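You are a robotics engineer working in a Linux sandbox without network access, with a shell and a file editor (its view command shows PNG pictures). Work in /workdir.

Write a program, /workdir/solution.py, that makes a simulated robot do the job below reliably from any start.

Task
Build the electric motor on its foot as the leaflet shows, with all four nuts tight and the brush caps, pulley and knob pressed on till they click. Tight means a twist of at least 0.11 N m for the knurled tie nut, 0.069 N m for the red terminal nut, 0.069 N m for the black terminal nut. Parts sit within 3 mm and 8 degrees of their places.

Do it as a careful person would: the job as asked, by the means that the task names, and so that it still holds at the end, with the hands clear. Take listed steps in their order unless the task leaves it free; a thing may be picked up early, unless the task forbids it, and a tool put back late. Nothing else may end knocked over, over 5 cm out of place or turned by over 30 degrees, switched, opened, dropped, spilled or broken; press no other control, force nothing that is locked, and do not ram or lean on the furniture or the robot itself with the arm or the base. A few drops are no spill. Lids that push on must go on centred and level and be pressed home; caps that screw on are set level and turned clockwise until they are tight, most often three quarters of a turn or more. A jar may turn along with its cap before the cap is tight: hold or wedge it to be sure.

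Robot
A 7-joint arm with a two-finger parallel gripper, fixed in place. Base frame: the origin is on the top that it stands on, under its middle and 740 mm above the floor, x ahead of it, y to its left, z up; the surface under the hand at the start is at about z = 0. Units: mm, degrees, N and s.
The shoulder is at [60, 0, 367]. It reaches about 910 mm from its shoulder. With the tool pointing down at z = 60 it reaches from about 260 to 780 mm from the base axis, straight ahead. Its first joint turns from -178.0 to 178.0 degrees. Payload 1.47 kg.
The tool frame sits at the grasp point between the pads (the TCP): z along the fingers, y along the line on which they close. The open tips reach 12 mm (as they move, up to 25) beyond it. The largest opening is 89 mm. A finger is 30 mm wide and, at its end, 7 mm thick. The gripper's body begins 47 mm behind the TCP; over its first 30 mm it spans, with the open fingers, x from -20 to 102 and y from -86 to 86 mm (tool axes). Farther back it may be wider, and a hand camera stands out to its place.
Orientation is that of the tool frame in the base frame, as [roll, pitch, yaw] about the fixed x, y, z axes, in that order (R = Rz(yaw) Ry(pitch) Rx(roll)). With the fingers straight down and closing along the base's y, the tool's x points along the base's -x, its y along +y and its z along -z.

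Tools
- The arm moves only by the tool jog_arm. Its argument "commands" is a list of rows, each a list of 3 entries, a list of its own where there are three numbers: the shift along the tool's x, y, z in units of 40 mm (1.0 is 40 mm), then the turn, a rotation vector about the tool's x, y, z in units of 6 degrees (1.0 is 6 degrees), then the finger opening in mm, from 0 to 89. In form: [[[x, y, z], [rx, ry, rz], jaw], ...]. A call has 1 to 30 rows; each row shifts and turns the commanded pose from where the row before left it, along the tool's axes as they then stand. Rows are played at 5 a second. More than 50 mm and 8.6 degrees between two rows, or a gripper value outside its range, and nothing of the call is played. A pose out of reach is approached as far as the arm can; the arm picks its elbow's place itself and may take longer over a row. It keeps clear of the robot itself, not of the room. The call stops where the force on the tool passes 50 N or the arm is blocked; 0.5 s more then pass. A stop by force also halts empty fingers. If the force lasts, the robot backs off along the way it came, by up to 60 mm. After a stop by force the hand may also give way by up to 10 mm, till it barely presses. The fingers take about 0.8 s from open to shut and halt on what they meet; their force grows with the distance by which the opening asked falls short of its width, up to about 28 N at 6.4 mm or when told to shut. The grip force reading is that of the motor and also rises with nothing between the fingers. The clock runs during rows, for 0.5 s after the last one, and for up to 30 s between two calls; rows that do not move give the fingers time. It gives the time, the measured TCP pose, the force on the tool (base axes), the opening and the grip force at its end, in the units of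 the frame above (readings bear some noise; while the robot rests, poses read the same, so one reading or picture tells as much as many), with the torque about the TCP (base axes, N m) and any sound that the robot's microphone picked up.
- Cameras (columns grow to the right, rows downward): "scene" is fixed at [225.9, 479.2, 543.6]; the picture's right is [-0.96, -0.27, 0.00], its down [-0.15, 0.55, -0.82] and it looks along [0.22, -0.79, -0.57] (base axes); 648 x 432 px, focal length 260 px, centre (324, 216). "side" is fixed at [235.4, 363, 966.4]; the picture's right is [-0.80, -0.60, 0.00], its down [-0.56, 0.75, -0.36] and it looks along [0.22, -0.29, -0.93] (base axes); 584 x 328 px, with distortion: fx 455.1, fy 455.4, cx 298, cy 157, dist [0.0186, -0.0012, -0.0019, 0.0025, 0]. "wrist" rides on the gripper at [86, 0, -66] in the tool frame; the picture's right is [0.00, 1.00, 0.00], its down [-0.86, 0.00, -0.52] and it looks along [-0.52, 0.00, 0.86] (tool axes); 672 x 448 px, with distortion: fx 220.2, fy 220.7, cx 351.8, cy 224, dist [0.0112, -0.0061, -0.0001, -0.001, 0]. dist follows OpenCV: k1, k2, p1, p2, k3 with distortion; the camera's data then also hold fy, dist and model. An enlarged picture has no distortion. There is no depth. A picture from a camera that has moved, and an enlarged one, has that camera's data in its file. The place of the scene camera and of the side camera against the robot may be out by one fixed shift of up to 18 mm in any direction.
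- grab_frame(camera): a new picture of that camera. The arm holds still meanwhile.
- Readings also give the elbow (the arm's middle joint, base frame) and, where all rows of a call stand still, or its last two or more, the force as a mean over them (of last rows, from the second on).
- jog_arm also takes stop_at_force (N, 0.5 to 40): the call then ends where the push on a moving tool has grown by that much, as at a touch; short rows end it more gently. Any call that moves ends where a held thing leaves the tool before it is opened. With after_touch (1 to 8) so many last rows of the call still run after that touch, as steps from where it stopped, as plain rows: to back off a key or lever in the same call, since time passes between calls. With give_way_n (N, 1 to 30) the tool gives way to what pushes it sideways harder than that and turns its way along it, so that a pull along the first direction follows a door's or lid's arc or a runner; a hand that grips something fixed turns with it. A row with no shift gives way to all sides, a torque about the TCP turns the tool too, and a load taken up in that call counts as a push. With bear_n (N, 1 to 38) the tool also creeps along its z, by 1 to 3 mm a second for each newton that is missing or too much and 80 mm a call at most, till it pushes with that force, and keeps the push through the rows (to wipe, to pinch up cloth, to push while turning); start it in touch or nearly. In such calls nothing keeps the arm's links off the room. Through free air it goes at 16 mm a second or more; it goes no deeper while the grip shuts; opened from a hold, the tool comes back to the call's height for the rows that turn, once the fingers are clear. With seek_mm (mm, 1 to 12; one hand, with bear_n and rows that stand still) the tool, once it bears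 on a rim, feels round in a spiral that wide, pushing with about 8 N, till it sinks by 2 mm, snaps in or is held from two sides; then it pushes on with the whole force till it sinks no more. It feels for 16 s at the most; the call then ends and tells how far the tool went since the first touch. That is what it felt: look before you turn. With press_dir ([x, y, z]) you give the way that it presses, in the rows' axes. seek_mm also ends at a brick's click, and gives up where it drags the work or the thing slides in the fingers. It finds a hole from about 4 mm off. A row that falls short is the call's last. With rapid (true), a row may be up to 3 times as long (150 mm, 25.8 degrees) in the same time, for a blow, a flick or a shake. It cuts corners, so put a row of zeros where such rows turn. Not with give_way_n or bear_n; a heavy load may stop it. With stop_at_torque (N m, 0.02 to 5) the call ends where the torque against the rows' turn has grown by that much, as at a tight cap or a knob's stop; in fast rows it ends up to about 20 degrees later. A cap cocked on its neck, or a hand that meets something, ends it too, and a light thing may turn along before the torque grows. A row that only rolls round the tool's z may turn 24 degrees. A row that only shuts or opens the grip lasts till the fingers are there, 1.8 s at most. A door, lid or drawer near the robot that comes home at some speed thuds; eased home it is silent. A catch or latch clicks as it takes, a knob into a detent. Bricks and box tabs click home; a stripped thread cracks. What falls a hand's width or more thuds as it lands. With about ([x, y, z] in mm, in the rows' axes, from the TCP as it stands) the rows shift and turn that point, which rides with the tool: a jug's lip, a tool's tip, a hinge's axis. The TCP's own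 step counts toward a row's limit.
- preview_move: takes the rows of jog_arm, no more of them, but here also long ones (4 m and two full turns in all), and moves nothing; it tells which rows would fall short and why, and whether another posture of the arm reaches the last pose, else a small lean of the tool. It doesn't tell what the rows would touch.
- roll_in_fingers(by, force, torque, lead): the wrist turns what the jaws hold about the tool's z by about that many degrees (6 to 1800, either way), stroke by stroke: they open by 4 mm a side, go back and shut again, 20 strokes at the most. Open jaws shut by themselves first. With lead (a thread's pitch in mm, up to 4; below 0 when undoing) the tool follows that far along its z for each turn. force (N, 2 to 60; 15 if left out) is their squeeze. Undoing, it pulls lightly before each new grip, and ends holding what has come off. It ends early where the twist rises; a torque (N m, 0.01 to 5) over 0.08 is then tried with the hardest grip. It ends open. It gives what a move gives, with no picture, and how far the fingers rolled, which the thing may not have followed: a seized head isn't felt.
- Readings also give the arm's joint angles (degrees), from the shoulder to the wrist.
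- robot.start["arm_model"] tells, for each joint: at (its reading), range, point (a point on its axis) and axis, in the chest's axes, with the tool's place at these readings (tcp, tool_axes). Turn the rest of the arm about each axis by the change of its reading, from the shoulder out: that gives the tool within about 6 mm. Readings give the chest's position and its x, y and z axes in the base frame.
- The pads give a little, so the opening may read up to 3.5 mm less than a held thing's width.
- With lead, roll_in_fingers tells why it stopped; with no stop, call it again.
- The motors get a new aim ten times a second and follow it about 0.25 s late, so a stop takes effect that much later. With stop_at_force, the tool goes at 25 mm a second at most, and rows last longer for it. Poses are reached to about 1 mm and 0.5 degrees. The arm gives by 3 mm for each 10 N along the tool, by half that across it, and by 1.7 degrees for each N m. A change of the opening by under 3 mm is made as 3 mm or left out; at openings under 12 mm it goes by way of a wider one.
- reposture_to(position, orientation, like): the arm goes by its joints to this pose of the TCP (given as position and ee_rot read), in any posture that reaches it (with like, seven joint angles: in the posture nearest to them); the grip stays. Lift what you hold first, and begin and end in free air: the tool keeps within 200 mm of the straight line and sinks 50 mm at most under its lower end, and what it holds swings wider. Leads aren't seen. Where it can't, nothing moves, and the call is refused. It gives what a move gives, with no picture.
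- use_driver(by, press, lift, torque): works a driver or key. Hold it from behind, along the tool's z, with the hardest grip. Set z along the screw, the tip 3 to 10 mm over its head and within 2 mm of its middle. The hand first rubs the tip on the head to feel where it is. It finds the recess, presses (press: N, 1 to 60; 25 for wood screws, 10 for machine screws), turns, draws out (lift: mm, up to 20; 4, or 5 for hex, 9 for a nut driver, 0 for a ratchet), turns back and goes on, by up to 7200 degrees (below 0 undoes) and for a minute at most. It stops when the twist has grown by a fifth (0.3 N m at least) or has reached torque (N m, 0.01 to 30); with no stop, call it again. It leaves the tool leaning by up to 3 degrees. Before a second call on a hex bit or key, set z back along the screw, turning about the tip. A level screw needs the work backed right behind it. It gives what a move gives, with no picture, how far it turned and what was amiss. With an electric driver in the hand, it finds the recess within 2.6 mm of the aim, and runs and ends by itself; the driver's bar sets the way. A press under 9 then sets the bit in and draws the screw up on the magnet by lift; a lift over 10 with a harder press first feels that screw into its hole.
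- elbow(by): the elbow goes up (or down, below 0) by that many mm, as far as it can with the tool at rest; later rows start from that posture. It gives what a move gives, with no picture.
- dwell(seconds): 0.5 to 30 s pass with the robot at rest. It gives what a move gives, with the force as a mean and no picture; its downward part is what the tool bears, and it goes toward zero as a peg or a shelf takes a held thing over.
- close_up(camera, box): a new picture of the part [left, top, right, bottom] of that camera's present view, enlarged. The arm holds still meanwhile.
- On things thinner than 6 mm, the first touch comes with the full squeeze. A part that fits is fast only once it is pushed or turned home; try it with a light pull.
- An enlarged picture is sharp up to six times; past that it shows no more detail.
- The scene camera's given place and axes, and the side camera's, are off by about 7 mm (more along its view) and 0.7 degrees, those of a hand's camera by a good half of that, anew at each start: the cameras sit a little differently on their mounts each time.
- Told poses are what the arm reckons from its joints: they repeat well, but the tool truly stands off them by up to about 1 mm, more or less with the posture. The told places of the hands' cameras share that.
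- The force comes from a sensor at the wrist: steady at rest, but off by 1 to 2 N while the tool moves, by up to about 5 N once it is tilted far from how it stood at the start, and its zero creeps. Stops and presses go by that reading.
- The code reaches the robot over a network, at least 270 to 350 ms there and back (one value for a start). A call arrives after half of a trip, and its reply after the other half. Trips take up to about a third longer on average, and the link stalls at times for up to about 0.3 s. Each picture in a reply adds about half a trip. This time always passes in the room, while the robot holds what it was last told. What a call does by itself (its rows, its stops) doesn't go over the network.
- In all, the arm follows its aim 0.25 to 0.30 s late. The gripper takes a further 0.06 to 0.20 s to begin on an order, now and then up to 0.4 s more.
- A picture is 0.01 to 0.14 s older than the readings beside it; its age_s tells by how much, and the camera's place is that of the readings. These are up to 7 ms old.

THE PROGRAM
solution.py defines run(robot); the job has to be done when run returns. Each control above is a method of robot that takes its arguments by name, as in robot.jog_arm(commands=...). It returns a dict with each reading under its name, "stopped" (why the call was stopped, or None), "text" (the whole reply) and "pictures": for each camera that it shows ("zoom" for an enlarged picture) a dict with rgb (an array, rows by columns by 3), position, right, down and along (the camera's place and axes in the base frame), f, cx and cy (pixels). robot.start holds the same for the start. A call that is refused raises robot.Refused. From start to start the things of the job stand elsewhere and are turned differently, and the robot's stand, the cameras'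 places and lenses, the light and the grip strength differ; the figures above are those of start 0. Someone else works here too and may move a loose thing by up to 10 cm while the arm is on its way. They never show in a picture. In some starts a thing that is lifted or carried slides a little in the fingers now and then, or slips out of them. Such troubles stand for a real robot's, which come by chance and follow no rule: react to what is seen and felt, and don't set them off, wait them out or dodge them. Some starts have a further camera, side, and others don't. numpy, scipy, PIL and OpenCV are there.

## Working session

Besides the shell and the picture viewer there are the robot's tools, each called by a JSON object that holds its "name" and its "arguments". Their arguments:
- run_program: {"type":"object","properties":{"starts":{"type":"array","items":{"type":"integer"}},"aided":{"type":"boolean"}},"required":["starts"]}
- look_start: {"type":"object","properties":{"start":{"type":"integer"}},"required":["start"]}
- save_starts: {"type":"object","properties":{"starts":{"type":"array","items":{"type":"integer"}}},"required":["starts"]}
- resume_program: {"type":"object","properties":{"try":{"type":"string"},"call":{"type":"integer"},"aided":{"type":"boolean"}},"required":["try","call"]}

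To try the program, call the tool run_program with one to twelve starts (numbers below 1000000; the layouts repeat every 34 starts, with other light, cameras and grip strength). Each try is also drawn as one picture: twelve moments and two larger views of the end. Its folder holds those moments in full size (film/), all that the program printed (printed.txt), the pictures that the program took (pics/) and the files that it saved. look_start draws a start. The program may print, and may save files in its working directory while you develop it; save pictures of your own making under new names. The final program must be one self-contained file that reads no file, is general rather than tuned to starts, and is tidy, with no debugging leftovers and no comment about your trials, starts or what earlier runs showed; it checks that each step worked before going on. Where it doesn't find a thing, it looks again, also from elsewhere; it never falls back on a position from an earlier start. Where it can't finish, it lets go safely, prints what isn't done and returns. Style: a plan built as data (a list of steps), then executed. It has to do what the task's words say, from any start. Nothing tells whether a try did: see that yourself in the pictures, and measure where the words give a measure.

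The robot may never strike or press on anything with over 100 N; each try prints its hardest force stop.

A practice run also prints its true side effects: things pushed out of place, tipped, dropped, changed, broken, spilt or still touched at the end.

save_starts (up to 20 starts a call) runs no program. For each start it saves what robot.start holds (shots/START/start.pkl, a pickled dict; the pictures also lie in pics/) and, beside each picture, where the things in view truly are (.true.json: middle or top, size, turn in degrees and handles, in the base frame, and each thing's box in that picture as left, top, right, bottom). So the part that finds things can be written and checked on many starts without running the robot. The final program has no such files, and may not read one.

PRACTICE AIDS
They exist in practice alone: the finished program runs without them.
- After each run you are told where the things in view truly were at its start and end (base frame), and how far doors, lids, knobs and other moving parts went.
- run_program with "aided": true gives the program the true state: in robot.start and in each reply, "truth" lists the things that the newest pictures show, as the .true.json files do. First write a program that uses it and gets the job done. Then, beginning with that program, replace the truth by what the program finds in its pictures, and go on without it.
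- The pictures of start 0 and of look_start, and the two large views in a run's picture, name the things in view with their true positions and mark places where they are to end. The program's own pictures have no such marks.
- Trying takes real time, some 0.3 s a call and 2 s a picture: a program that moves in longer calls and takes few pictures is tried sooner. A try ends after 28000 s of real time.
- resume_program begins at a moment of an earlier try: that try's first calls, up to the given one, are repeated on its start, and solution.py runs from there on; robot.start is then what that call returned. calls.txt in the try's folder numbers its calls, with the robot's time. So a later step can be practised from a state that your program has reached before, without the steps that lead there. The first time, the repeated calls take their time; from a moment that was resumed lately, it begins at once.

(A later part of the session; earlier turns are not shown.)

```bash
cd /workdir && sed -n 20,36p runs/059_start1005/trace.txt | cut -c1-260; echo; sed -n 104,124p runs/059_start1005/trace.txt | cut -c1-260; echo ==1099; sed -n 30,42p runs/059_start1099/trace.txt | cut -c1-260; echo ==1055; sed -n 92,112p runs/059_start1055/trace.txt | cut -c1-260
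```

```text
#153 t264   gauge carry field core o011 rise 0.0 clarity 0.78 
#159 t280    play {'stop_at_force': 4} part [-0.24  0.38 42.3 ] F [ 0.3  1.9 -6.7] gap 54.1 stopped in row 9: the force  
#160 t288    play {'bear_n': 4, 'seek_mm': 2} part [-0.38  0.55 31.3 ] F [-0.05  1.89 -2.39] gap 54.1 stopped in row 3: it sank an 
#161 t290    play {'stop_at_force': 4} part [-0.38  0.55 31.3 ] F [ 1.4  0.8 -5.4] gap 54.1 stopped in row 3: the force  
#162 t307    play {'bear_n': 4, 'seek_mm': 3} part [ 1.54  0.75 31.9 ] F [ 0.88  0.73 -2.08] gap 54.4 None 
#163 t309    play {'stop_at_force': 4} part [ 1.5  0.8 31.8] F [-0.6  3.2 -4.6] gap 54.4 stopped in row 3: the force  
#164 t314    play {'bear_n': 4, 'seek_mm': 4} part [ 1.49  0.91 31.9 ] F [ 0.29  1.22 -1.74] gap 54.1 stopped in row 3: it sank an 
#165 t316    play {'stop_at_force': 4} part [ 1.49  0.91 31.9 ] F [ 1.3  0.9 -5.6] gap 54.1 stopped in row 3: the force  
#165 t316 TROUBLE it does not go on in thread insert set_part [ 1.  1. 57.] 54.1 stopped in row 3: the force on the tool changed by as much as was asked; the commanded pose now lies on the row's line, as far along as the tool got
#172 t327   gauge carry field core o012 rise -4.5 clarity 0.49 SLIDE
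#177 t336    play {'stop_at_force': 4} part [-0.35 -0.18 76.2 ] F [-0.5  0.4 -4.9] gap 54.1 stopped in row 7: the force  
#178 t344    play {'bear_n': 4, 'seek_mm': 2} part [ 1.35  0.47 27.4 ] F [-0.2   0.39 -4.99] gap 54.1 stopped in row 3: it sank an 
#179 t346    play {'stop_at_force': 4} part [ 1.65  0.42 27.4 ] F [-0.1  0.1 -5.6] gap 54.1 stopped in row 3: the force  
#182 t349   gauge check field core o013 rise -0.5 clarity 0.76 
#182 t349 STEP 3 brass spacer sounds 
#182 t349   grip brass spacer at [-154. -126.    0.] tilt 0 lean 0 world 0 twist -1 margin 12 touch 13.0
#186 t357   fit pick o014 sup 0.78 n 138 d [0.27 0.04 0.  ] [0. 0. 0.]

#525 t1263   gauge check carbon brush o052 rise 0.5 clarity 0.76 
#525 t1263 STEP 12 brush cap sounds 
#525 t1263   grip brush cap at [ 6. 95.  0.] tilt 0 lean 0 world 0 twist 29 margin 12 touch 12.0
#529 t1271   fit pick o053 sup 0.88 n 100 d [0.14 0.26 0.  ] [0. 0. 0.]
#533 t1277   fit pick o054 sup 0.94 n 72 d [ 0.18 -0.19  0.  ] [0. 0. 0.]
#538 t1284   gauge carry brush cap o055 rise -0.5 clarity 0.72 
#540 t1290    play {'stop_at_force': 4} part [ 0.25 13.72 74.7 ] F [-0.1  0.3  1.2] gap 14.4 stopped in row 13: the force 
#541 t1308    play {'bear_n': 4, 'seek_mm': 2} part [ 0.03 14.96 74.5 ] F [-0.18 -0.1   3.95] gap 14.4 None 
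#542 t1309    play {'stop_at_force': 4} part [-0.34 14.95 74.7 ] F [0.2 0.2 1.8] gap 14.4 stopped in row 4: the force  
#543 t1323    play {'bear_n': 4, 'seek_mm': 3} part [ 2.35 12.64 70.61] F [-0.45 -0.05  3.9 ] gap 14.4 stopped in row 3: it sank an 
#544 t1325    play {'stop_at_force': 4} part [ 2.26 12.99 70.71] F [-1.2 -0.4  0.6] gap 14.4 stopped in row 4: the force  
#545 t1335    play {'bear_n': 4, 'seek_mm': 4} part [ 0.15 10.79 70.9 ] F [-0.48 -0.32  3.87] gap 14.4 stopped in row 3: it sank an 
#546 t1337    play {'stop_at_force': 4} part [ 0.65 11.09 70.8 ] F [0.  0.6 0.8] gap 14.4 stopped in row 4: the force  
#546 t1337 TROUBLE it does not go on in thread insert set_part [  1.  11. 100.] 14.4 stopped in row 4: the force on the tool changed by as much as was asked; the commanded pose now lies on the row's line, as far along as the tool got
#553 t1346   gauge carry brush cap o056 rise 0.0 clarity 0.72 
#555 t1353    play {'stop_at_force': 4} part [ 0.05 13.36 74.5 ] F [0.  0.3 1.4] gap 14.4 stopped in row 14: the force 
#556 t1360    play {'bear_n': 4, 'seek_mm': 2} part [ 0.91 12.45 67.2 ] F [-0.56 -0.17  3.4 ] gap 14.4 stopped in row 3: it sank an 
#557 t1361    play {'stop_at_force': 4} part [ 0.91 12.55 67.2 ] F [-0.7 -0.2  2.6] gap 14.4 None 
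#560 t1365   gauge check brush cap o057 rise 0.5 clarity 0.59 
#565 t1375    play {'stop_at_force': 4} part [  3.22  20.44 107.7 ] F [-0.3  0.   0.8] gap 0.0 stopped in row 8: the force  ['heard: snap']
#568 t1378   gauge check brush cap o058 rise 1.5 clarity 0.53 
==1099
#177 t325    play {'stop_at_force': 4} part [-42.04  -0.36  73.6 ] F [ 0.  -0.1 -0.3] gap 13.9 stopped in row 9: the force  
#178 t335    play {'bear_n': 4, 'seek_mm': 2} part [-42.9   -0.85  43.6 ] F [-0.22 -0.3   2.3 ] gap 13.9 stopped in row 3: it sank an 
#179 t337    play {'stop_at_force': 4} part [-42.9   -0.85  43.6 ] F [-0.3 -0.6  2.5] gap 13.9 None 
#182 t340   gauge check brass spacer o016 rise 0.5 clarity 0.73 
#182 t340 STEP 4 brass spacer sounds 
#182 t340   grip brass spacer at [-270. -240.    0.] tilt 0 lean 10 world 10 twist 1 margin 12 touch 11.75
#186 t347   fit pick o017 sup 0.72 n 145 d [0.49 0.19 0.  ] [0. 0. 0.]
#190 t355 TROUBLE the fingers did not close on it in close_on pick set_part [-265. -238.   29.] 6.0 None
#208 t384 stock missing [] low []
#220 t409   EXAMINE brass spacer True o020 views 3 clarity 0.71 at [-341.19 -184.31    0.  ] lean 0.0 was [-341.88 -184.88    0.  ] 0.0 paint 0.53
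#220 t409   grip brass spacer at [-341. -184.    0.] tilt 0 lean 20 world 20 twist -48 margin 6 touch 10.5
#224 t418   fit pick o021 sup 0.82 n 147 d [-0.08 -0.51  0.  ] [0. 0. 0.]
#228 t425   fit pick o022 sup 0.87 n 123 d [-0.31  0.01  0.  ] [0. 0. 0.]
==1055
#511 t1268    play {'stop_at_force': 4} part [-0.01 11.11 60.  ] F [ 0.5 -0.2  0.1] gap 5.9 None 
#514 t1271   gauge check carbon brush o051 rise 1.5 clarity 0.74 
#514 t1271 STEP 11 carbon brush sounds 
#514 t1271   grip carbon brush at [-249.   32.    4.] tilt 0 lean 10 world 10 twist 3 margin 12 touch 8.25
#518 t1280   fit pick o052 sup 0.76 n 60 d [0.59 0.12 0.  ] [0. 0. 0.]
#524 t1289   fit pick o053 sup 0.81 n 39 d [0.11 0.92 0.  ] [0. 0. 0.]
#525 t1291 TROUBLE the hand has no room at its place in insert set_part carry_out [-246.   29.   56.] 5.9 None
#528 t1299 TROUBLE the hand has no room at its place in insert set_part carry_out [-214.    4.  181.] 5.9 None
#535 t1310   gauge carry carbon brush o054 rise 0.5 clarity 0.73 
#537 t1315    play {'stop_at_force': 3} part [ -59.95 -179.95    0.28] F [0.6 0.1 0.7] gap 5.9 stopped in row 9: the force  
#552 t1338   EXAMINE carbon brush True o057 views 3 clarity 0.76 at [ -60.85 -180.53    0.  ] lean 0.0 was [ -60. -180.    0.] 0.0 paint 0.8
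#552 t1338   grip carbon brush at [ -61. -181.    0.] tilt 0 lean 0 world 0 twist 0 margin 12 touch 10.0
#556 t1347   fit pick o058 sup 0.71 n 79 d [0.22 0.26 0.  ] [0. 0. 0.]
#561 t1355   fit pick o059 sup 0.66 n 38 d [-0.61  0.24  0.  ] [0. 0. 0.]
#566 t1363   gauge carry carbon brush o060 rise 0.0 clarity 0.71 
#571 t1374    play {'stop_at_force': 4} part [  0.14 -12.89  60.42] F [0.5 0.  0.1] gap 5.9 None 
#574 t1377   gauge check carbon brush o061 rise 0.5 clarity 0.7 
#574 t1377 STEP 12 brush cap sounds 
#574 t1377   grip brush cap at [259. -76.   0.] tilt 0 lean 0 world 0 twist -1 margin 12 touch 12.0
#578 t1385   fit pick o062 sup 0.95 n 100 d [0.05 0.26 0.  ] [0. 0. 0.]
#582 t1392   fit pick o063 sup 0.96 n 84 d [0.07 0.89 0.  ] [0. 0. 0.]
```

```bash
cd /workdir && cat src/75_grasp.py
```

```text
# ---------------------------------------------------------------- choosing grips

CRAMP = {12: 0, 6: 1, 3: 4, 1.5: 12, 0: 40}
OPEN_TO_TAKE, OPEN_TO_LEAVE = 14, 6


def hand_on(grip, heading, lean=0, aside=0):
    """The tool's pose in a part's frame. A leaning hand holds the part near the lower corner of its pads."""
    side, sine, cosine = 1 if lean >= 0 else -1, np.sin(np.radians(abs(lean))), np.cos(np.radians(lean))
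    corner_height = max(grip.floor, grip.tips - 16 * sine)
    corner_past = min((grip.tips + 2.5 - corner_height) / max(sine, 1e-6), 16) * cosine
    axes = pointing_down(heading) @ turn([0, lean, 0])
    corner = (aside - side * corner_past) * spin(heading)[:, 0] + [grip.x, 0, corner_height]
    return Pose(corner - axes @ [-side * 16, 0, tip_reach(grip.width)], axes)


def hand_around(grip, opening):
    return hand_points(round(grip.width + opening), round(grip.width))


def touch_of(grip, hand):
    """The length along which the pads touch a part that the hand holds so."""
    x, _, z = hand.inside(spread(*grip.span, 0.25)[:, None] * UP + [grip.x, 0, 0]).T
    return 0.25 * np.sum((np.abs(x) < 15) & (np.abs(z - tip_reach(grip.width) + 16) < 16))


def cleared(room, thing, hand):
    """The hand, raised out of whatever the thing rests on."""
    tool = thing.pose * hand
    depth = -room.around(tool(hand_around(thing.grip, OPEN_TO_TAKE)))
    return thing.pose.inverse() * tool.raised(depth + 0.3) if depth > 0 else hand


def plain_holds(room, thing):
    """Ways to take a thing that stands upright, as (drawback, tool's pose in the thing's frame), best first."""
    grip = thing.grip
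    styles = [(0, 0), (0, 8), (0, -8)] + [(sign * lean, 0) for lean in (10, 20, 28, 36) for sign in (1, -1)]
    styles += [(0, 11), (0, -11), (45, 0), (-45, 0), (54, 0), (54, -2), (60, 0), (60, -2)]
    holds = []
    for lean, aside in styles:
        any_way = range(0, 360, 10 if lean < 50 else 4)
        headings = any_way if grip.closing is None else (grip.closing - 90, grip.closing + 90)
        drawback = 0.5 * abs(lean) + 0.25 * abs(aside) + 12 * (abs(aside) > 8)
        holds += [(drawback, hand_on(grip, heading, lean, aside)) for heading in headings]
    if thing.kind == 'brush plate':
        holds = [(drawback, cleared(room, thing, hand)) for drawback, hand in holds]
    return [hold for hold in holds if touch_of(grip, hold[1]) > 1.5]


def pinches(room, thing):
    """Ways to take a thing that has fallen over, with the fingers closing level, as plain_holds gives them."""
    grip, up, holds = thing.grip, thing.pose.R[2], []
    if grip.closing is not None:
        closings = (grip.closing, grip.closing + 180)
    else:
        closings = range(0, 360, 20) if abs(up[2]) > 0.97 else (bearing(up) - 90, bearing(up) + 90)
    for closing in closings:
        across = spin(closing)[:, 0]
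        if abs(up @ across) > 0.9:
            continue
        for lean in (0, 20, -20, -28, -35, 35, 45, 54, 60):
            along = turn(lean * across) @ unit((up @ across) * across - up)
            axes = np.stack([np.cross(across, along), across, along], 1)
            for aside in np.arange(-24, 24.1, 2):
                hand = Pose([grip.x, 0, np.mean(grip.span)] - axes @ [aside, 0, tip_reach(grip.width) - 12], axes)
                hand = cleared(room, thing, hand)
                touch = touch_of(grip, hand)
                if touch > min(3.5, 0.6 * np.ptp(grip.span), 0.45 * grip.width):
                    holds.append((0.05 * abs(lean) + 40 / touch + 0.02 * abs(aside), hand))
    return sorted(holds, key=lambda hold: hold[0])


def holds_on(room, thing):
    """The ways to take a thing as it rests. One that has failed on it comes off worse; twice is enough."""
    holds = (plain_holds if thing.pose.lean < 15 else pinches)(room, thing)
    failures = [sum((thing.pose * hand).apart(tool)[1] < 15 for tool in thing.shunned) for _, hand in holds]
    return [(drawback + 25 * count, hand) for (drawback, hand), count in zip(holds, failures) if count < 2]


def awkwardness(linkage, room, tool, body):
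    """How cramped, twisted or stretched the arm is at a pose; infinite where it can't be."""
    twist, slack = abs(linkage.twist_of(tool)), min(linkage.slack(tool) + linkage.slack(tool.raised(25)))
    if twist > TWIST_LIMIT or slack < -3 or tool.lean < 115:
        return np.inf
    strain = max(twist - 100, 0) / 10 + twist / 200 + max(20 - slack, 0) ** 2 / 30
    return CRAMP.get(room.around(tool(body)), np.inf) + strain


def takeable(linkage, room, thing, hand):
    """Whether the hand can get there, and would touch the thing with its pads alone."""
    opened = thing.grip.width + OPEN_TO_TAKE
    for narrowest, rise in ((thing.grip.width + 1, 0), (opened, 5), (opened, 10)):
        points, boxes = hand.inside(skin_of(thing.kind) - rise * thing.pose.R[2]), hand_boxes(opened, narrowest)
        if any(((points > low + 1) & (points < high - 1)).all(1).any() for low, high in boxes):
            return False
    return approachable(linkage, room, thing.pose * hand, hand_around(thing.grip, OPEN_TO_TAKE))


def turned_poses(kind, pose):
    """The poses in which a part looks as it does in this one."""
    yaws = range(0, 360, 10) if GRIPS[kind].closing is None else (0,) if kind == 'field core' else (0, 180)
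    return [pose * flat(0, 0, 0, yaw) for yaw in yaws]


def easiest_goal(linkage, room, grip, hand, goals):
    """Of the part's goal poses, the one that suits this hold best, after its awkwardness."""
    body = hand_around(grip, OPEN_TO_LEAVE)
    costs = [awkwardness(linkage, room, goal * hand, body) for goal in goals]
    for i in np.argsort(costs):
        if np.isfinite(costs[i]) and linkage.posture(goals[i] * hand) is not None:
            return costs[i], goals[i]
    return np.inf, None


def choose_hold(linkage, room, thing, holds, goals):
    """The hold that serves best to take a thing and to set it at one of the goals; None if none does."""
    body, best, best_hand, tried = hand_around(thing.grip, OPEN_TO_TAKE), np.inf, None, {}
    for drawback, hand in holds:
        cost = drawback + awkwardness(linkage, room, thing.pose * hand, body) if drawback < best else np.inf
        if cost < best:
            in_hand = hand.inverse()
            style = tuple(vec(in_hand.p, in_hand.R[:, 2], in_hand.R[:, 0] * (thing.grip.closing is not None)).round(1))
            if style not in tried:
                tried[style] = easiest_goal(linkage, room, thing.grip, hand, goals)[0]
            if cost + tried[style] < best and takeable(linkage, room, thing, hand):
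                best, best_hand = cost + tried[style], hand
    return best_hand


def parking_spots(linkage, room, thing):
    """A few roomy spots of the bench within the arm's easy reach."""
    skin = skin_of(thing.kind)
    reach = np.linalg.norm((skin - skin.mean(0))[:, :2], axis=1).max()
    spots, clear = room.free_spots(reach + 14)
    costs = (np.abs(np.linalg.norm((spots - linkage.shoulder)[:, :2], axis=1) - 470) / 40
             - np.minimum(clear - reach, 60) / 8 + np.linalg.norm(spots - thing.middle, axis=1) / 100)
    chosen = []
    for spot in spots[np.argsort(costs)]:
        if len(chosen) < 8 and all(np.linalg.norm(spot - other) > 50 for other in chosen):
            chosen.append(spot)
    return chosen


def set_down(part, hand, tilt):
    """How the held part comes down on the bench, tilted about the fingers' line: its pose and the fall that is left."""
    rests = [resting(part.kind, way * tilt * hand.R[:, 1]) for way in (1, -1)]
    rest = max(rests, key=lambda rest: (rest * hand).lean)
    fall = max(0.8 - (rest * hand)(hand_around(part.grip, OPEN_TO_LEAVE))[:, 2].min(), 0)
    return rest.shifted(vec(-rest(skin_of(part.kind).mean(0))[:2], fall)), fall


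def come_to_rest(kind, pose):
    """Where a part ends that is let go just over the bench."""
    skin = pose(skin_of(kind))
    lowest = skin[skin[:, 2].argmin()]
    tipping = turn(pose.lean * (pose.lean < 80) * unit(np.cross(pose.R[:, 2], UP)))
    return Pose(vec(lowest[:2], 0) + tipping @ (pose.p - lowest), tipping @ pose.R)


def parkings(linkage, room, part, hand, tilt, spots):
    """The poses in which the hand can leave a part at one of the spots, the easiest first."""
    rest, body = set_down(part, hand, tilt)[0], hand_around(part.grip, OPEN_TO_TAKE)
    for spot in spots:
        poses = [flat(*spot, yaw) * rest for yaw in range(0, 360, 15)]
        costs = [awkwardness(linkage, room, pose * hand, body) for pose in poses]
        for i in np.argsort(costs):
            if costs[i] < 12 and approachable(linkage, room, poses[i] * hand, body):
                yield poses[i]


def choose_parking(linkage, room, thing, goals, tilt, detours):
    """A hold on a thing and a pose on the bench, tilted so, from which it can be taken on; None if there is none."""
    holds, body = holds_on(room, thing), hand_around(thing.grip, OPEN_TO_TAKE)
    falls = [set_down(thing, hand, tilt)[1] for _, hand in holds]
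    ranked = [(drawback + 1.5 * fall + awkwardness(linkage, room, thing.pose * hand, body), hand)
              for (drawback, hand), fall in zip(holds, falls) if fall < min(8, 0.55 * thing.grip.width)]
    hands = (hand for cost, hand in sorted(ranked, key=lambda hold: hold[0])
             if np.isfinite(cost) and takeable(linkage, room, thing, hand))
    spots = parking_spots(linkage, room, thing)
    for hand in islice(hands, 4):
        for pose in islice(parkings(linkage, room, thing, hand, tilt, spots), 30):
            parked = Thing(thing.kind, come_to_rest(thing.kind, pose))
            if choose_move(linkage, room, parked, goals, 0 if parked.upright else detours):
                return hand, pose
    return None


def choose_move(linkage, room, thing, goals, detours=3):
    """Sets a thing's grip and gives the hold, with the pose in which to park it first (None: straight to a goal).

    A fallen thing is parked upright or, where that is too much for one move, on its side so that the next one can do.
    """
    kind, thing.grip = thing.kind, GRIPS[thing.kind]
    if thing.pose.lean < 6 or kind in ('armature', 'carbon brush'):
        hand = choose_hold(linkage, room, thing, holds_on(room, thing), goals)
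        if hand:
            return hand, None
    for count, tilt in enumerate(SLANTS.get(kind, (0, 90))[:detours]):
        if thing.upright and tilt or kind == 'armature' and not thing.upright and not tilt:
            continue
        for thing.grip in [GRIPS[kind]] + SPARE_GRIPS.get(kind, []) * (tilt != 90):
            move = choose_parking(linkage, room, thing, goals, tilt, count)
            if move:
                return move
    return None


def choose_stroke(linkage, room, grip, pose):
    """The poses of the longest clockwise stroke that the hand has room for around a nut."""
    body, best, outward = hand_around(grip, OPEN_TO_LEAVE), (0, None), linkage.bearing_of(pose.p)
    for aside in (0, 8, -8):
        hands = [Pose(pose.p) * hand_on(grip, outward + twist, 0, aside) for twist in range(135, -136, -5)]
        margins = np.array([room.around(hand(body)) for hand in hands])
        for margin, worth in ((3, 1.0), (1.5, 0.6)):
            for span, in ndimage.find_objects(ndimage.label(margins >= margin)[0]):
                first = int(np.clip(len(hands) // 2 - 18, span.start, max(span.start, span.stop - 37)))
                stroke = hands[first:min(span.stop, first + 37)]
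                merit = min(len(stroke), 20) * worth * (0.6 if aside else 1) + 0.01 * len(stroke)
                if merit > best[0] and len(stroke) > 4:
                    best = merit, stroke
    if best[1] is None:
        raise Trouble('there is no room to turn it')
    return best[1]


def fingertips_on(top, heading, aside=0, across=0, lean=0, roll=0):
    """The tool's pose with this spot of the shut finger tips on a point."""
    axes = pointing_down(heading) @ turn([roll, lean, 0])
    return Pose(top - axes @ [aside, across, tip_reach(0)], axes)


def choose_push(linkage, room, top):
    """The pose in which the shut finger tips rest on this point."""
    tools = [fingertips_on(top, heading, aside) for aside in (0, 8, -8) for heading in range(0, 360, 10)]
    costs = [awkwardness(linkage, room, tool, hand_points(0, 0)) + np.linalg.norm((tool.p - top)[:2]) / 4
             for tool in tools]
    if np.isinf(min(costs)):
        raise Trouble('there is no room to press it')
    return tools[int(np.argmin(costs))]


def sliding_tools(linkage, room, thing):
    """The poses in which the shut finger tips can rest on a thing's middle or ends, the easiest first."""
    skin = thing.pose(skin_of(thing.kind))
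    crest = skin[skin[:, 2] > skin[:, 2].max() - 3.5]
    middle = vec(crest[:, :2].mean(0), crest[:, 2].max())
    reach = 0.7 * (crest[np.argmax(np.linalg.norm(crest - middle, axis=1))] - middle) * [1, 1, 0]
    spots = [(aside, across, 0, 0) for aside in (0, 8, -8, 13, -13) for across in (0, 4, -4)]
    spots += [(-16 * np.sign(lean), 0, lean, 0) for lean in (20, -20, 40, -40)]
    spots += [(0, 6 * np.sign(roll), 0, roll) for roll in (20, -20, 45, -45)]
    tools = [(np.abs(spot) @ [0.5, 1, 1, 1] + 8 * abs(end), fingertips_on(middle + end * reach, heading, *spot))
             for end in (0, 1, -1) for spot in spots for heading in range(0, 360, 15)]
    tools = [(drawback + awkwardness(linkage, room, tool, hand_points(0, 0)), tool) for drawback, tool in tools]
    return [tool for cost, tool in sorted(tools, key=lambda entry: entry[0]) if np.isfinite(cost)]


def choose_slide(linkage, room, thing, goals):
    """A pose with the shut finger tips on a hemmed-in thing, and the shift that brings it to where it can be taken."""
    skin, body, slides = thing.pose(skin_of(thing.kind)), hand_points(0, 0), []
    for shift in with_z(np.vstack([ring(length, 24) for length in (20, 40)]), 0):
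        shifts = spread(0.2, 1, 0.2)[:, None] * shift
        margins = [room.around(skin + part, -2.5) for part in shifts]
        if min(margins) >= 0:
            rolling = np.linalg.norm(np.cross(thing.pose.R[:, 2], unit(shift))) * (abs(thing.pose.R[2, 2]) < 0.7)
            slides.append((20 * rolling - sum(margins), shifts))
    tools = sliding_tools(linkage, room, thing)[:60]
    for _, shifts in sorted(slides, key=lambda slide: slide[0])[:8]:
        tool = next((tool for tool in tools if room.along(map(tool.shifted, shifts), body) >= 0
                     and approachable(linkage, room, tool, body)), None)
        if tool and choose_move(linkage, room, Thing(thing.kind, thing.pose.shifted(shifts[-1])), goals):
            return tool, shifts[-1]
    raise Trouble('there is no room to take it')
```

View /workdir/runs/059_start1053/film.png

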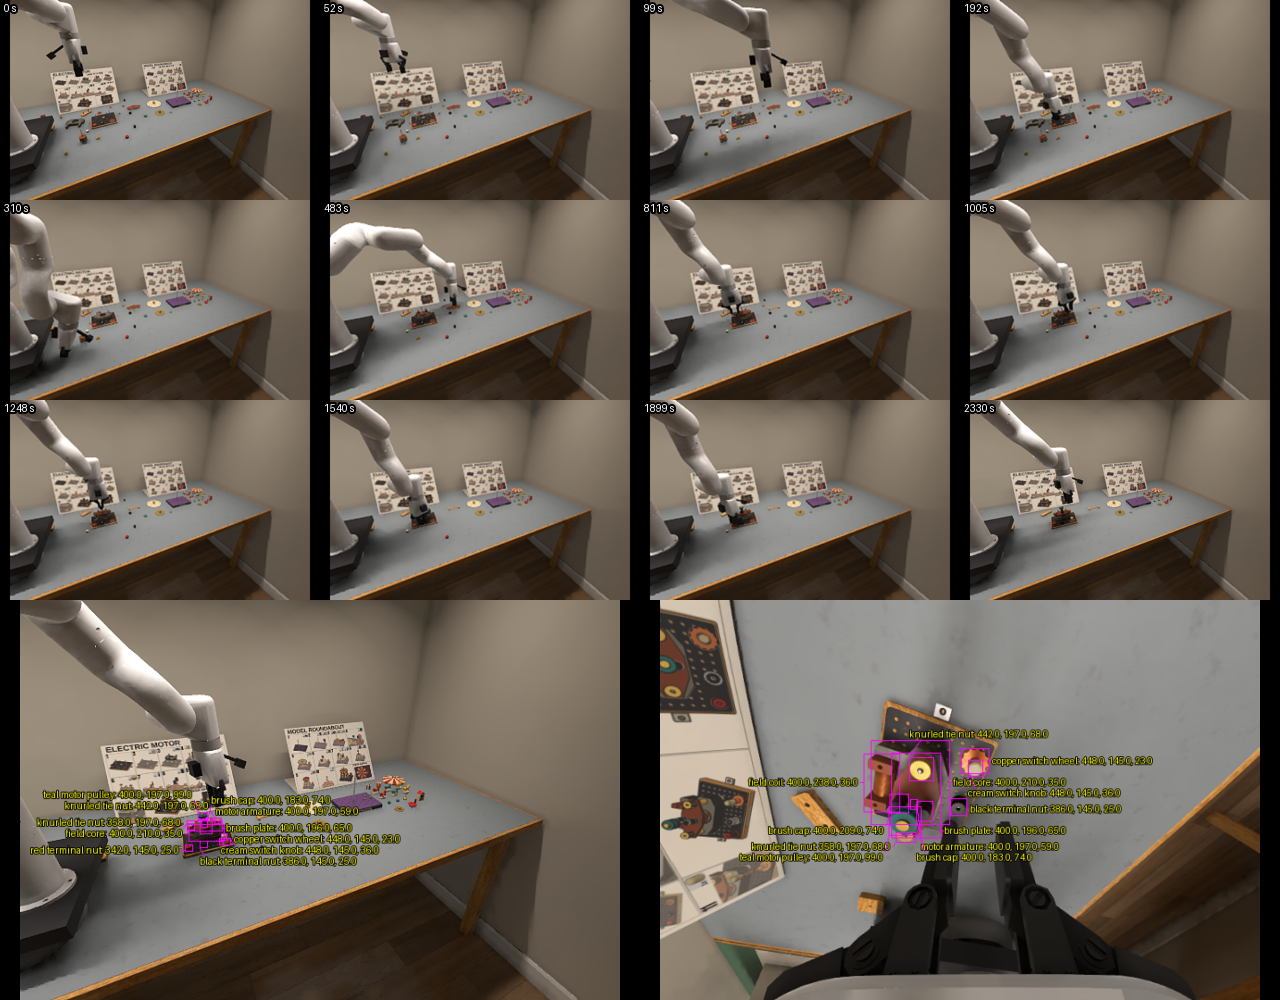

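```bash
cd /workdir && cat src/00_head.py src/20_shapes.py src/90_main.py; ls v | head -100 | tr '\n' ' '
```

```text
"""Builds the electric motor on its foot, step by step as the leaflet shows."""

from collections import namedtuple
from functools import lru_cache
from itertools import islice

import cv2
import numpy as np
from scipy import ndimage
from scipy.optimize import least_squares
from scipy.spatial.transform import Rotation
# ---------------------------------------------------------------- the kit

PLATE_TOP = 14.0
ROD, PIN, HOLDER, FRONT = 42.0, (24.0, 41.0), 13.0, -52.0
RED_POST, BLACK_POST, SWITCH_POST = (-58.0, FRONT), (-14.0, FRONT), (48.0, FRONT)
BRUSH_HOLES = (-19, 19)


def post(radius, low, tip, flat_radius, at=(0, 0)):
    """A pin with a pointed end."""
    return [Solid(radius, low, tip - 2.2, at, marks='s'), Solid(flat_radius, tip - 2.2, tip, at, marks='t')]


FOOT = [Solid(slab(152, 132, 3), 0, 13, (0, -6.3), marks=''),
        Solid(slab(146, 126, 3), 13, PLATE_TOP, (0, -6.3), marks=''),
        Solid(slab(190, 18), 0, 5, marks=''),
        Solid(9, PLATE_TOP, 24, holes=[(0, 0, 2.2)]),
        Solid(11, PLATE_TOP, 19, RED_POST), Solid(11, PLATE_TOP, 19, BLACK_POST),
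        Solid(17, PLATE_TOP, 17, SWITCH_POST),
        *post(2.5, 19, 26, 1.4, RED_POST), *post(2.5, 19, 26, 1.4, BLACK_POST), *post(2, 17, 38, 0.9, SWITCH_POST),
        *post(2.5, PLATE_TOP, 75, 1.4, (-ROD, 0)), *post(2.5, PLATE_TOP, 75, 1.4, (ROD, 0)),
        *post(2, PLATE_TOP, 34, 0.9, (-PIN[0], PIN[1])), *post(2, PLATE_TOP, 34, 0.9, PIN)]
FOOT_HOLES = np.array([(12.7 * i, 12.7 * j - 6.0, PLATE_TOP - 0.5) for i in range(-5, 6) for j in range(-4, 5)
                       if (j > -3 or 0 <= i <= 2) and not (j in (0, 1) and abs(i) in (0, 3))])

TERMINAL_NUT = [Solid(9.3, 0, 1.5, holes=[(0, 0, 2.7), (0, 0, 4.5)], marks='bh'),
                Solid(9.3, 1.5, 12, holes=[(0, 0, 2.85)], marks='tsh')]
SHAPES = {
    'steel spacer': [Solid(6.9, 0, 11.9, holes=[(0, 0, 3)])],
    'brass spacer': [Solid(6.9, 0, 15.9, holes=[(0, 0, 3)])],
    'field core': [Solid(mirrored([(30, -27), (52, -14), (52, 14), (41, 20.5), (41, 50), (38, 53), (30.5, 53),
                                   (30.5, 27)]), 0, 18, holes=[(-ROD, 0, 2.8), (ROD, 0, 2.8), (0, 0, 19.5)])],
    'field coil': [Solid(slab(11, 24, 1.5), 0, 43, (x, 0), [(x, 0, 2.4)]) for x in (-24, 24)]
    + [Solid(slab(37, 17), 13, 29, marks='')],
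    'armature': [Solid(17, 33, 39.6, marks='ts'), Solid(18, 12, 29, marks='bs'), Solid(2, 0, 12, marks=''),
                 *post(2, 39.6, 86, 0.9)],
    'brush plate': [Solid(mirrored([(16, -24), (53, -9), (53, 9), (16, 24)]), 0, 2.9, marks='tfh',
                          holes=[(-ROD, 0, 2.9), (ROD, 0, 2.9), (0, 0, 2.4), (0, -HOLDER, 3.3), (0, HOLDER, 3.3)])]
    + [Solid(4.8, 2.9, 11, (0, y), [(0, y, 3.3)], marks='th') for y in (-HOLDER, HOLDER)],
    'tie nut': [Solid(9.6, 0.8, 10, holes=[(0, 0, 2.8)]), Solid(8.3, 0, 0.8, holes=[(0, 0, 2.8)], marks='bh')],
    'carbon brush': [Solid(3, 0, 16), Solid(3, 16, 24, marks='ts')],
    'brush cap': [Solid(7, 0, 1, holes=[(0, 0, 5.2)], marks='bh'), Solid(7, 1, 16.5, marks='ts')],
    'pulley': [Solid(13, 0, 2, holes=[(0, 0, 2.4)], marks='bh'), Solid(13, 2, 9.3, marks='t'), Solid(6, 9.3, 12.8)],
    'red nut': TERMINAL_NUT,
    'black nut': TERMINAL_NUT,
    'switch wheel': [Solid(15.5, 0, 0.5, holes=[(0, 0, 2.4)], marks='bh'), Solid(15.5, 0.5, 2.5, marks='t'),
                     Solid(6.8, 2.5, 12, holes=[(0, 0, 2.4)])],
    'switch knob': [Solid(8, 0, 11.5, holes=[(0, 0, 2.4)]), Solid(6.5, 11.5, 13, marks='t')],
    'brush block': [Solid(slab(72, 28, 3), 0, 12, holes=[(x, 0, 3.4) for x in BRUSH_HOLES], marks='tb')],
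    'spare block': [Solid(slab(48, 48, 3), 0, 13, holes=[(0, 0, 2.2)])],
}

PLATE_REST = [Solid(slab(64, 10), 0, 4)] + [Solid(slab(10, 40), 0, 9, (x, 0)) for x in (-37, 37)]
ALIKE_ENDS = ('steel spacer', 'brass spacer', 'field core', 'field coil')

# Lightness, red against green and yellow against blue of each kind (of a brush's copper end), as against the bench.
PAINTS = {
    'steel spacer': (-0.2, 0.02, 0.01), 'brass spacer': (-0.3, 0.15, 0.38), 'field core': (-0.15, 0.05, 0.04),
    'field coil': (-0.6, 0.39, 0.18), 'armature': (-0.35, 0.18, 0.11), 'brush plate': (-0.25, 0.37, 0.17),
    'tie nut': (-0.1, 0.13, 0.42), 'carbon brush': (-0.4, 0.35, 0.28), 'brush cap': (-0.65, 0.02, 0.01),
    'pulley': (-0.2, -0.27, 0.02), 'red nut': (-0.45, 0.67, 0.03), 'black nut': (-0.65, 0.02, 0.01),
    'switch wheel': (0, 0.43, 0.4), 'switch knob': (0, 0.08, 0.15), 'brush block': (0, 0.3, 0.35),
    'spare block': (0, 0.3, 0.35),
}

# How things may rest, as (tilt, height of what they rest on): the usual way first, then on a side or upside down.
RESTS = {kind: [((0, 0), 0), ((0, 90), 0), ((0, 180), 0)] for kind in SHAPES}
RESTS.update({
    'field core': [((0, 0), 0), ((0, 180), 0)],
    'field coil': [((0, 0), 0), ((90, 0), 0), ((180, 0), 0)],
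    'armature': [((0, 0), 0), ((0, 35), 0), ((0, 90), 0)],
    'brush plate': [((0, 0), 9), ((0, 0), 0), ((0, 180), 0)],
    'carbon brush': [((0, 90), 0), ((0, 0), 0)],
    'switch wheel': [((0, 0), 0), ((0, 137), 0), ((0, 180), 0)],
    'brush block': [((0, 0), 0)], 'spare block': [((0, 0), 0)],
})
def run(robot):
    arm, fitter, done = Arm(robot), None, 0
    try:
        fitter = Fitter(arm, Bench(arm, Eye(robot, arm)))
        for step in PLAN:
            fitter.carry_out(step)
            done += 1
        print('The motor is built.')
    except (Trouble, robot.Refused) as trouble:
        print(f'Stopped, as {trouble}. Not done: {", ".join(step.part for step in PLAN[done:])}.')
    if fitter:
        fitter.finish()
a.jpg a.png b.png g0.png g6.png k1.png k2.png k5a.txt k5b.txt k6a.txt k6b.txt l1.npy l1.png m.png paint.pkl r.png w.jpg 
```

```bash
cd /workdir && ls runs | head -30 | tr '\n' ' '; ls runs/00[1-4]*/pics | head -60 | tr '\n' ' '; ls pics | head
```

```text
003_start0 004_start1 005_start0 006_start0 007_start0 008_start0 009_start0 009_start3 010_start1 010_start16 010_start17 010_start20 010_start22 010_start27 010_start30 010_start6 011_start0 012_start0 013_start0 014_start0 015_start0 016_start0 017_start0 018_start0 019_start0 020_start0 021_start0 022_start0 023_start0 023_start1 runs/003_start0/pics: 000_scene.json 000_scene.png 000_side.json 000_side.png 000_wrist.json 000_wrist.png 001_zoom.json 001_zoom.png 002_zoom.json 002_zoom.png 003_zoom.json 003_zoom.png 004_zoom.json 004_zoom.png 005_zoom.json 005_zoom.png 006_zoom.json 006_zoom.png  runs/004_start1/pics: 000_scene.json 000_scene.png 000_side.json 000_side.png 000_wrist.json 000_wrist.png 
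```

```bash
cd /workdir && python3 - <<'E'
import cv2,glob
for f in sorted(glob.glob('runs/003_start0/pics/*zoom.png')+glob.glob('runs/005_start0/pics/*.png')+glob.glob('runs/006_start0/pics/*.png')): print(f,cv2.imread(f).shape)
E
```

```text
runs/003_start0/pics/001_zoom.png (432, 648, 3)
runs/003_start0/pics/002_zoom.png (432, 648, 3)
runs/003_start0/pics/003_zoom.png (432, 648, 3)
runs/003_start0/pics/004_zoom.png (432, 648, 3)
runs/003_start0/pics/005_zoom.png (432, 648, 3)
runs/003_start0/pics/006_zoom.png (432, 648, 3)
runs/005_start0/pics/000_scene.png (432, 648, 3)
runs/005_start0/pics/000_side.png (328, 584, 3)
runs/005_start0/pics/000_wrist.png (448, 672, 3)
runs/005_start0/pics/005_wrist.png (448, 672, 3)
runs/005_start0/pics/008_wrist.png (448, 672, 3)
runs/005_start0/pics/009_zoom.png (448, 672, 3)
runs/005_start0/pics/013_wrist.png (448, 672, 3)
runs/005_start0/pics/014_zoom.png (448, 672, 3)
runs/005_start0/pics/018_wrist.png (448, 672, 3)
runs/005_start0/pics/019_zoom.png (448, 672, 3)
runs/005_start0/pics/023_wrist.png (448, 672, 3)
runs/005_start0/pics/024_zoom.png (448, 672, 3)
runs/005_start0/pics/027_wrist.png (448, 672, 3)
runs/005_start0/pics/028_zoom.png (448, 672, 3)
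runs/005_start0/pics/029_zoom.png (432, 648, 3)
runs/005_start0/pics/033_wrist.png (448, 672, 3)
runs/006_start0/pics/000_scene.png (432, 648, 3)
runs/006_start0/pics/000_side.png (328, 584, 3)
runs/006_start0/pics/000_wrist.png (448, 672, 3)
```

```bash
cd /workdir && python3 - <<'E'
import cv2,glob,numpy as np
ims=[cv2.imread(f) for f in sorted(glob.glob('runs/003_start0/pics/*zoom.png'))]
cv2.imwrite('v/a.png',np.vstack([np.hstack(ims[:3]),np.hstack(ims[3:6])]))
E
ls runs/007_start0/pics runs/008_start0/pics | tr '\n' ' '
```

```text
runs/007_start0/pics: 000_scene.json 000_scene.png 000_side.json 000_side.png 000_wrist.json 000_wrist.png 005_zoom.json 005_zoom.png 006_zoom.json 006_zoom.png 007_zoom.json 007_zoom.png 008_zoom.json 008_zoom.png 010_zoom.json 010_zoom.png 011_zoom.json 011_zoom.png 013_zoom.json 013_zoom.png 014_zoom.json 014_zoom.png 015_zoom.json 015_zoom.png 017_zoom.json 017_zoom.png 018_zoom.json 018_zoom.png 019_zoom.json 019_zoom.png 021_zoom.json 021_zoom.png 022_zoom.json 022_zoom.png 024_zoom.json 024_zoom.png 025_zoom.json 025_zoom.png 026_zoom.json 026_zoom.png 027_zoom.json 027_zoom.png 029_zoom.json 029_zoom.png 031_zoom.json 031_zoom.png 032_zoom.json 032_zoom.png 033_zoom.json 033_zoom.png 034_zoom.json 034_zoom.png 035_zoom.json 035_zoom.png 038_zoom.json 038_zoom.png 039_zoom.json 039_zoom.png 040_zoom.json 040_zoom.png 041_zoom.json 041_zoom.png 042_zoom.json 042_zoom.png 043_zoom.json 043_zoom.png 045_zoom.json 045_zoom.png 046_zoom.json 046_zoom.png 048_zoom.json 048_zoom.png 050_zoom.json 050_zoom.png 051_zoom.json 051_zoom.png 052_zoom.json 052_zoom.png 055_zoom.json 055_zoom.png 056_zoom.json 056_zoom.png 057_zoom.json 057_zoom.png 060_zoom.json 060_zoom.png 061_zoom.json 061_zoom.png 062_zoom.json 062_zoom.png 067_zoom.json 067_zoom.png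 072_zoom.json 072_zoom.png 077_zoom.json 077_zoom.png 083_zoom.json 083_zoom.png 088_zoom.json 088_zoom.png 093_zoom.json 093_zoom.png 099_zoom.json 099_zoom.png 104_zoom.json 104_zoom.png 109_zoom.json 109_zoom.png 115_zoom.json 115_zoom.png 120_zoom.json 120_zoom.png 125_zoom.json 125_zoom.png 131_zoom.json 131_zoom.png 136_zoom.json 136_zoom.png 140_zoom.json 140_zoom.png 146_zoom.json 146_zoom.png 151_zoom.json 151_zoom.png 156_zoom.json 156_zoom.png 161_zoom.json 161_zoom.png 166_zoom.json 166_zoom.png 170_zoom.json 170_zoom.png 176_zoom.json 176_zoom.png 181_zoom.json 181_zoom.png 185_zoom.json 185_zoom.png 191_zoom.json 191_zoom.png 196_zoom.json 196_zoom.png 200_zoom.json 200_zoom.png 206_zoom.json 206_zoom.png 210_zoom.json 210_zoom.png 215_zoom.json 215_zoom.png 220_zoom.json 220_zoom.png 224_zoom.json 224_zoom.png 229_zoom.json 229_zoom.png 234_zoom.json 234_zoom.png 239_zoom.json 239_zoom.png 243_zoom.json 243_zoom.png 249_zoom.json 249_zoom.png 253_zoom.json 253_zoom.png 258_zoom.json 258_zoom.png 263_zoom.json 263_zoom.png 267_zoom.json 267_zoom.png 272_zoom.json 272_zoom.png  runs/008_start0/pics: 000_scene.json 000_scene.png 000_side.json 000_side.png 000_wrist.json 000_wrist.png 005_zoom.json 005_zoom.png 008_zoom.json 008_zoom.png 010_zoom.json 010_zoom.png 013_zoom.json 013_zoom.png 015_zoom.json 015_zoom.png 016_zoom.json 016_zoom.png 017_zoom.json 017_zoom.png 018_zoom.json 018_zoom.png 021_wrist.json 021_wrist.png 023_wrist.json 023_wrist.png 026_wrist.json 026_wrist.png 029_wrist.json 029_wrist.png 032_wrist.json 032_wrist.png 035_zoom.json 035_zoom.png 
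```

View /workdir/v/a.png

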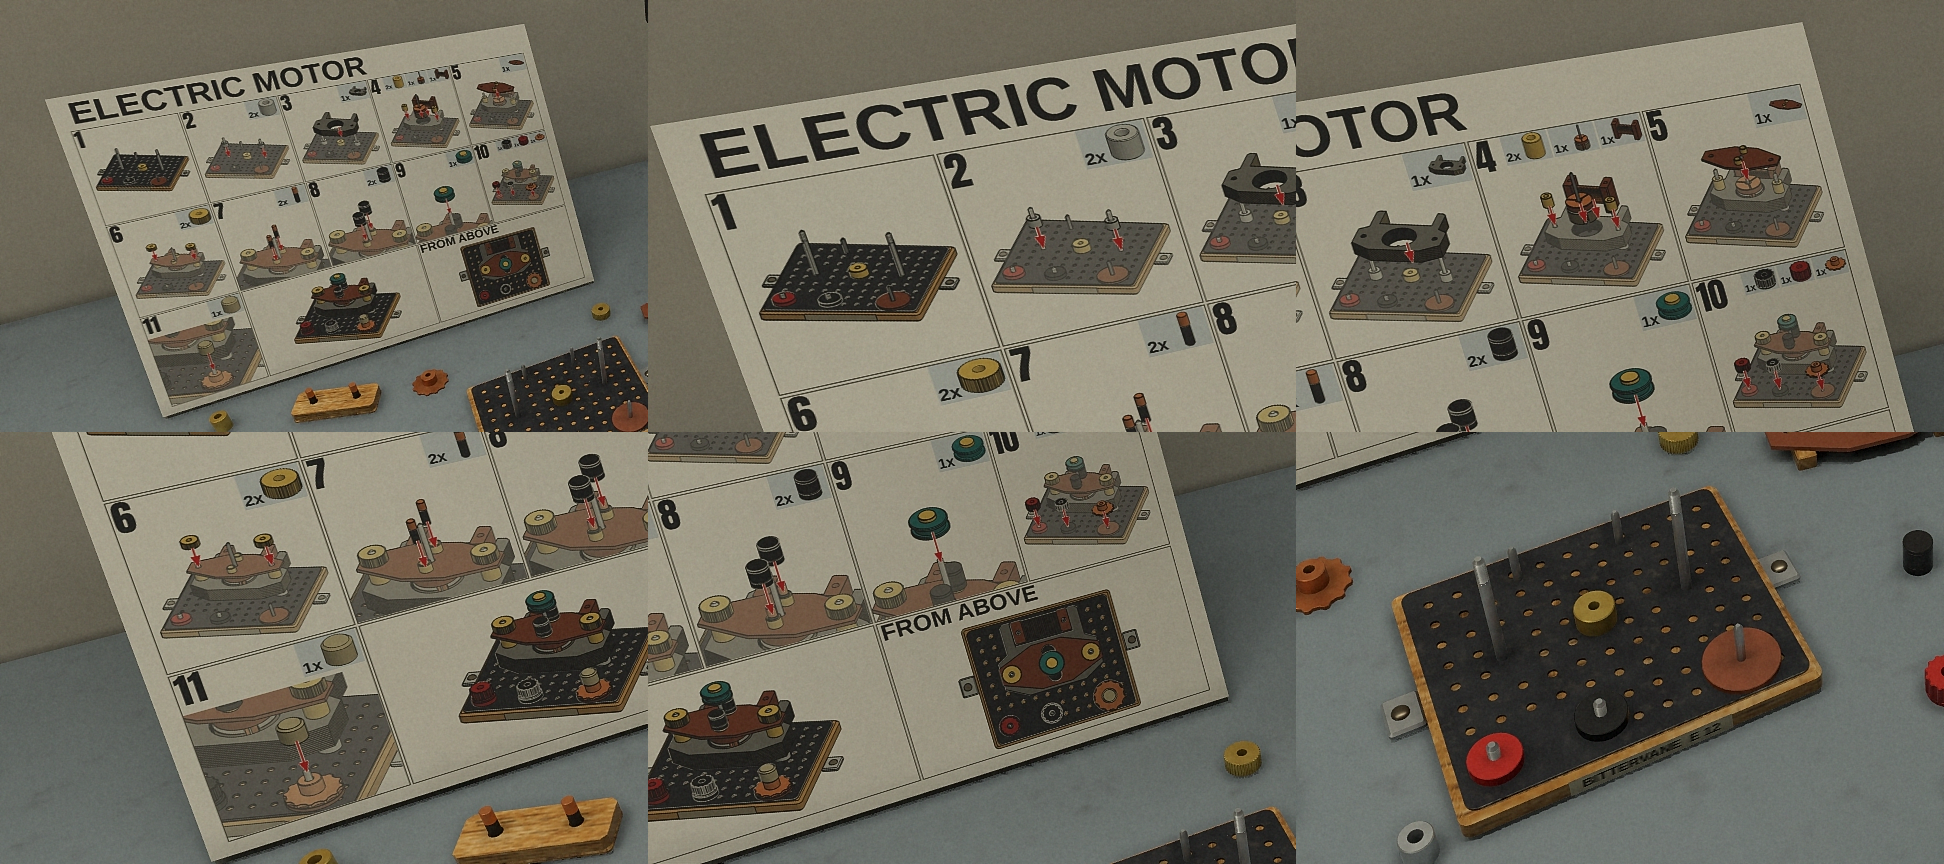

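```bash
cd /workdir && python3 - <<'E'
import json
d=json.load(open('shots/1000/pics/000_wrist.true.json'))
print(type(d))
items=d if isinstance(d,list) else d.get('things',d)
for t in (items if isinstance(items,list) else items.items()): print(json.dumps(t)[:330])
E
ls start0 start0/pics
```

```text
<class 'dict'>
{"name": "steel spacer", "centre": [403.0, 373.0, 6.0], "size": [14.0, 14.0, 12.0], "yaw": 171.0, "tilt": 0, "foot_top_z": [0.0, 12.0], "box": [408, 140, 419, 151]}
{"name": "brass spacer", "centre": [101.0, 403.0, 8.0], "size": [14.0, 14.0, 16.0], "yaw": -40.0, "tilt": 0, "foot_top_z": [0.0, 16.0]}
{"name": "steel spacer", "centre": [561.0, 192.0, 6.0], "size": [14.0, 14.0, 12.0], "yaw": -175.0, "tilt": 0, "foot_top_z": [0.0, 12.0], "box": [296, 231, 305, 241]}
{"name": "brass spacer", "centre": [380.0, 158.0, 8.0], "size": [14.0, 14.0, 16.0], "yaw": 79.0, "tilt": 0, "foot_top_z": [0.0, 16.0], "box": [252, 122, 266, 134]}
{"name": "field core", "centre": [299.0, 325.0, 9.0], "size": [104.0, 80.0, 18.0], "yaw": -154.0, "tilt": 0, "foot_top_z": [0.0, 18.0], "box": [342, -20, 429, 105]}
{"name": "field coil", "centre": [52.0, 274.0, 22.0], "size": [59.0, 24.0, 43.0], "yaw": 140.0, "tilt": 0, "foot_top_z": [0.0, 43.0]}
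{"name": "motor armature", "centre": [112.0, 465.0, 43.0], "size": [36.0, 36.0, 86.0], "yaw": -139.0, "tilt": 0, "foot_top_z": [0.0, 86.0]}
{"name": "brush plate", "centre": [675.0, 294.0, 15.0], "size": [106.0, 48.0, 11.0], "yaw": -8.0, "tilt": 0, "foot_top_z": [9.0, 20.0], "box": [344, 262, 369, 301]}
{"name": "carbon brush", "centre": [302.0, 445.0, 16.0], "size": [6.0, 6.0, 24.0], "yaw": 12.0, "tilt": 0, "foot_top_z": [4.0, 28.0], "box": [484, 53, 498, 61]}
{"name": "carbon brush", "centre": [339.0, 453.0, 16.0], "size": [6.0, 6.0, 24.0], "yaw": 12.0, "tilt": 0, "foot_top_z": [4.0, 28.0], "box": [481, 91, 494, 98]}
{"name": "copper switch wheel", "centre": [686.0, 46.0, 6.0], "size": [33.0, 33.0, 12.0], "yaw": 169.0, "tilt": 0, "foot_top_z": [0.0, 12.0], "box": [230, 277, 244, 290]}
{"name": "knurled tie nut", "centre": [647.0, 408.0, 5.0], "size": [20.0, 20.0, 10.0], "yaw": -179.0, "tilt": 0, "foot_top_z": [0.0, 10.0], "box": [408, 266, 418, 275]}
{"name": "knurled tie nut", "centre": [557.0, 450.0, 5.0], "size": [20.0, 20.0, 10.0], "yaw": -106.0, "tilt": 0, "foot_top_z": [0.0, 10.0], "box": [437, 228, 449, 239]}
{"name": "brush cap", "centre": [558.0, 88.0, 8.0], "size": [14.0, 14.0, 16.0], "yaw": 175.0, "tilt": 0, "foot_top_z": [0.0, 17.0], "box": [235, 229, 248, 241]}
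{"name": "brush cap", "centre": [623.0, 197.0, 8.0], "size": [14.0, 14.0, 16.0], "yaw": -159.0, "tilt": 0, "foot_top_z": [0.0, 17.0], "box": [302, 258, 311, 268]}
{"name": "teal motor pulley", "centre": [436.0, 106.0, 7.0], "size": [26.0, 26.0, 13.0], "yaw": -78.0, "tilt": 0, "foot_top_z": [0.0, 13.0], "box": [224, 158, 244, 177]}
start0:
pics

start0/pics:
000_scene.json
000_scene.png
000_side.json
000_side.png
000_wrist.json
000_wrist.png
```

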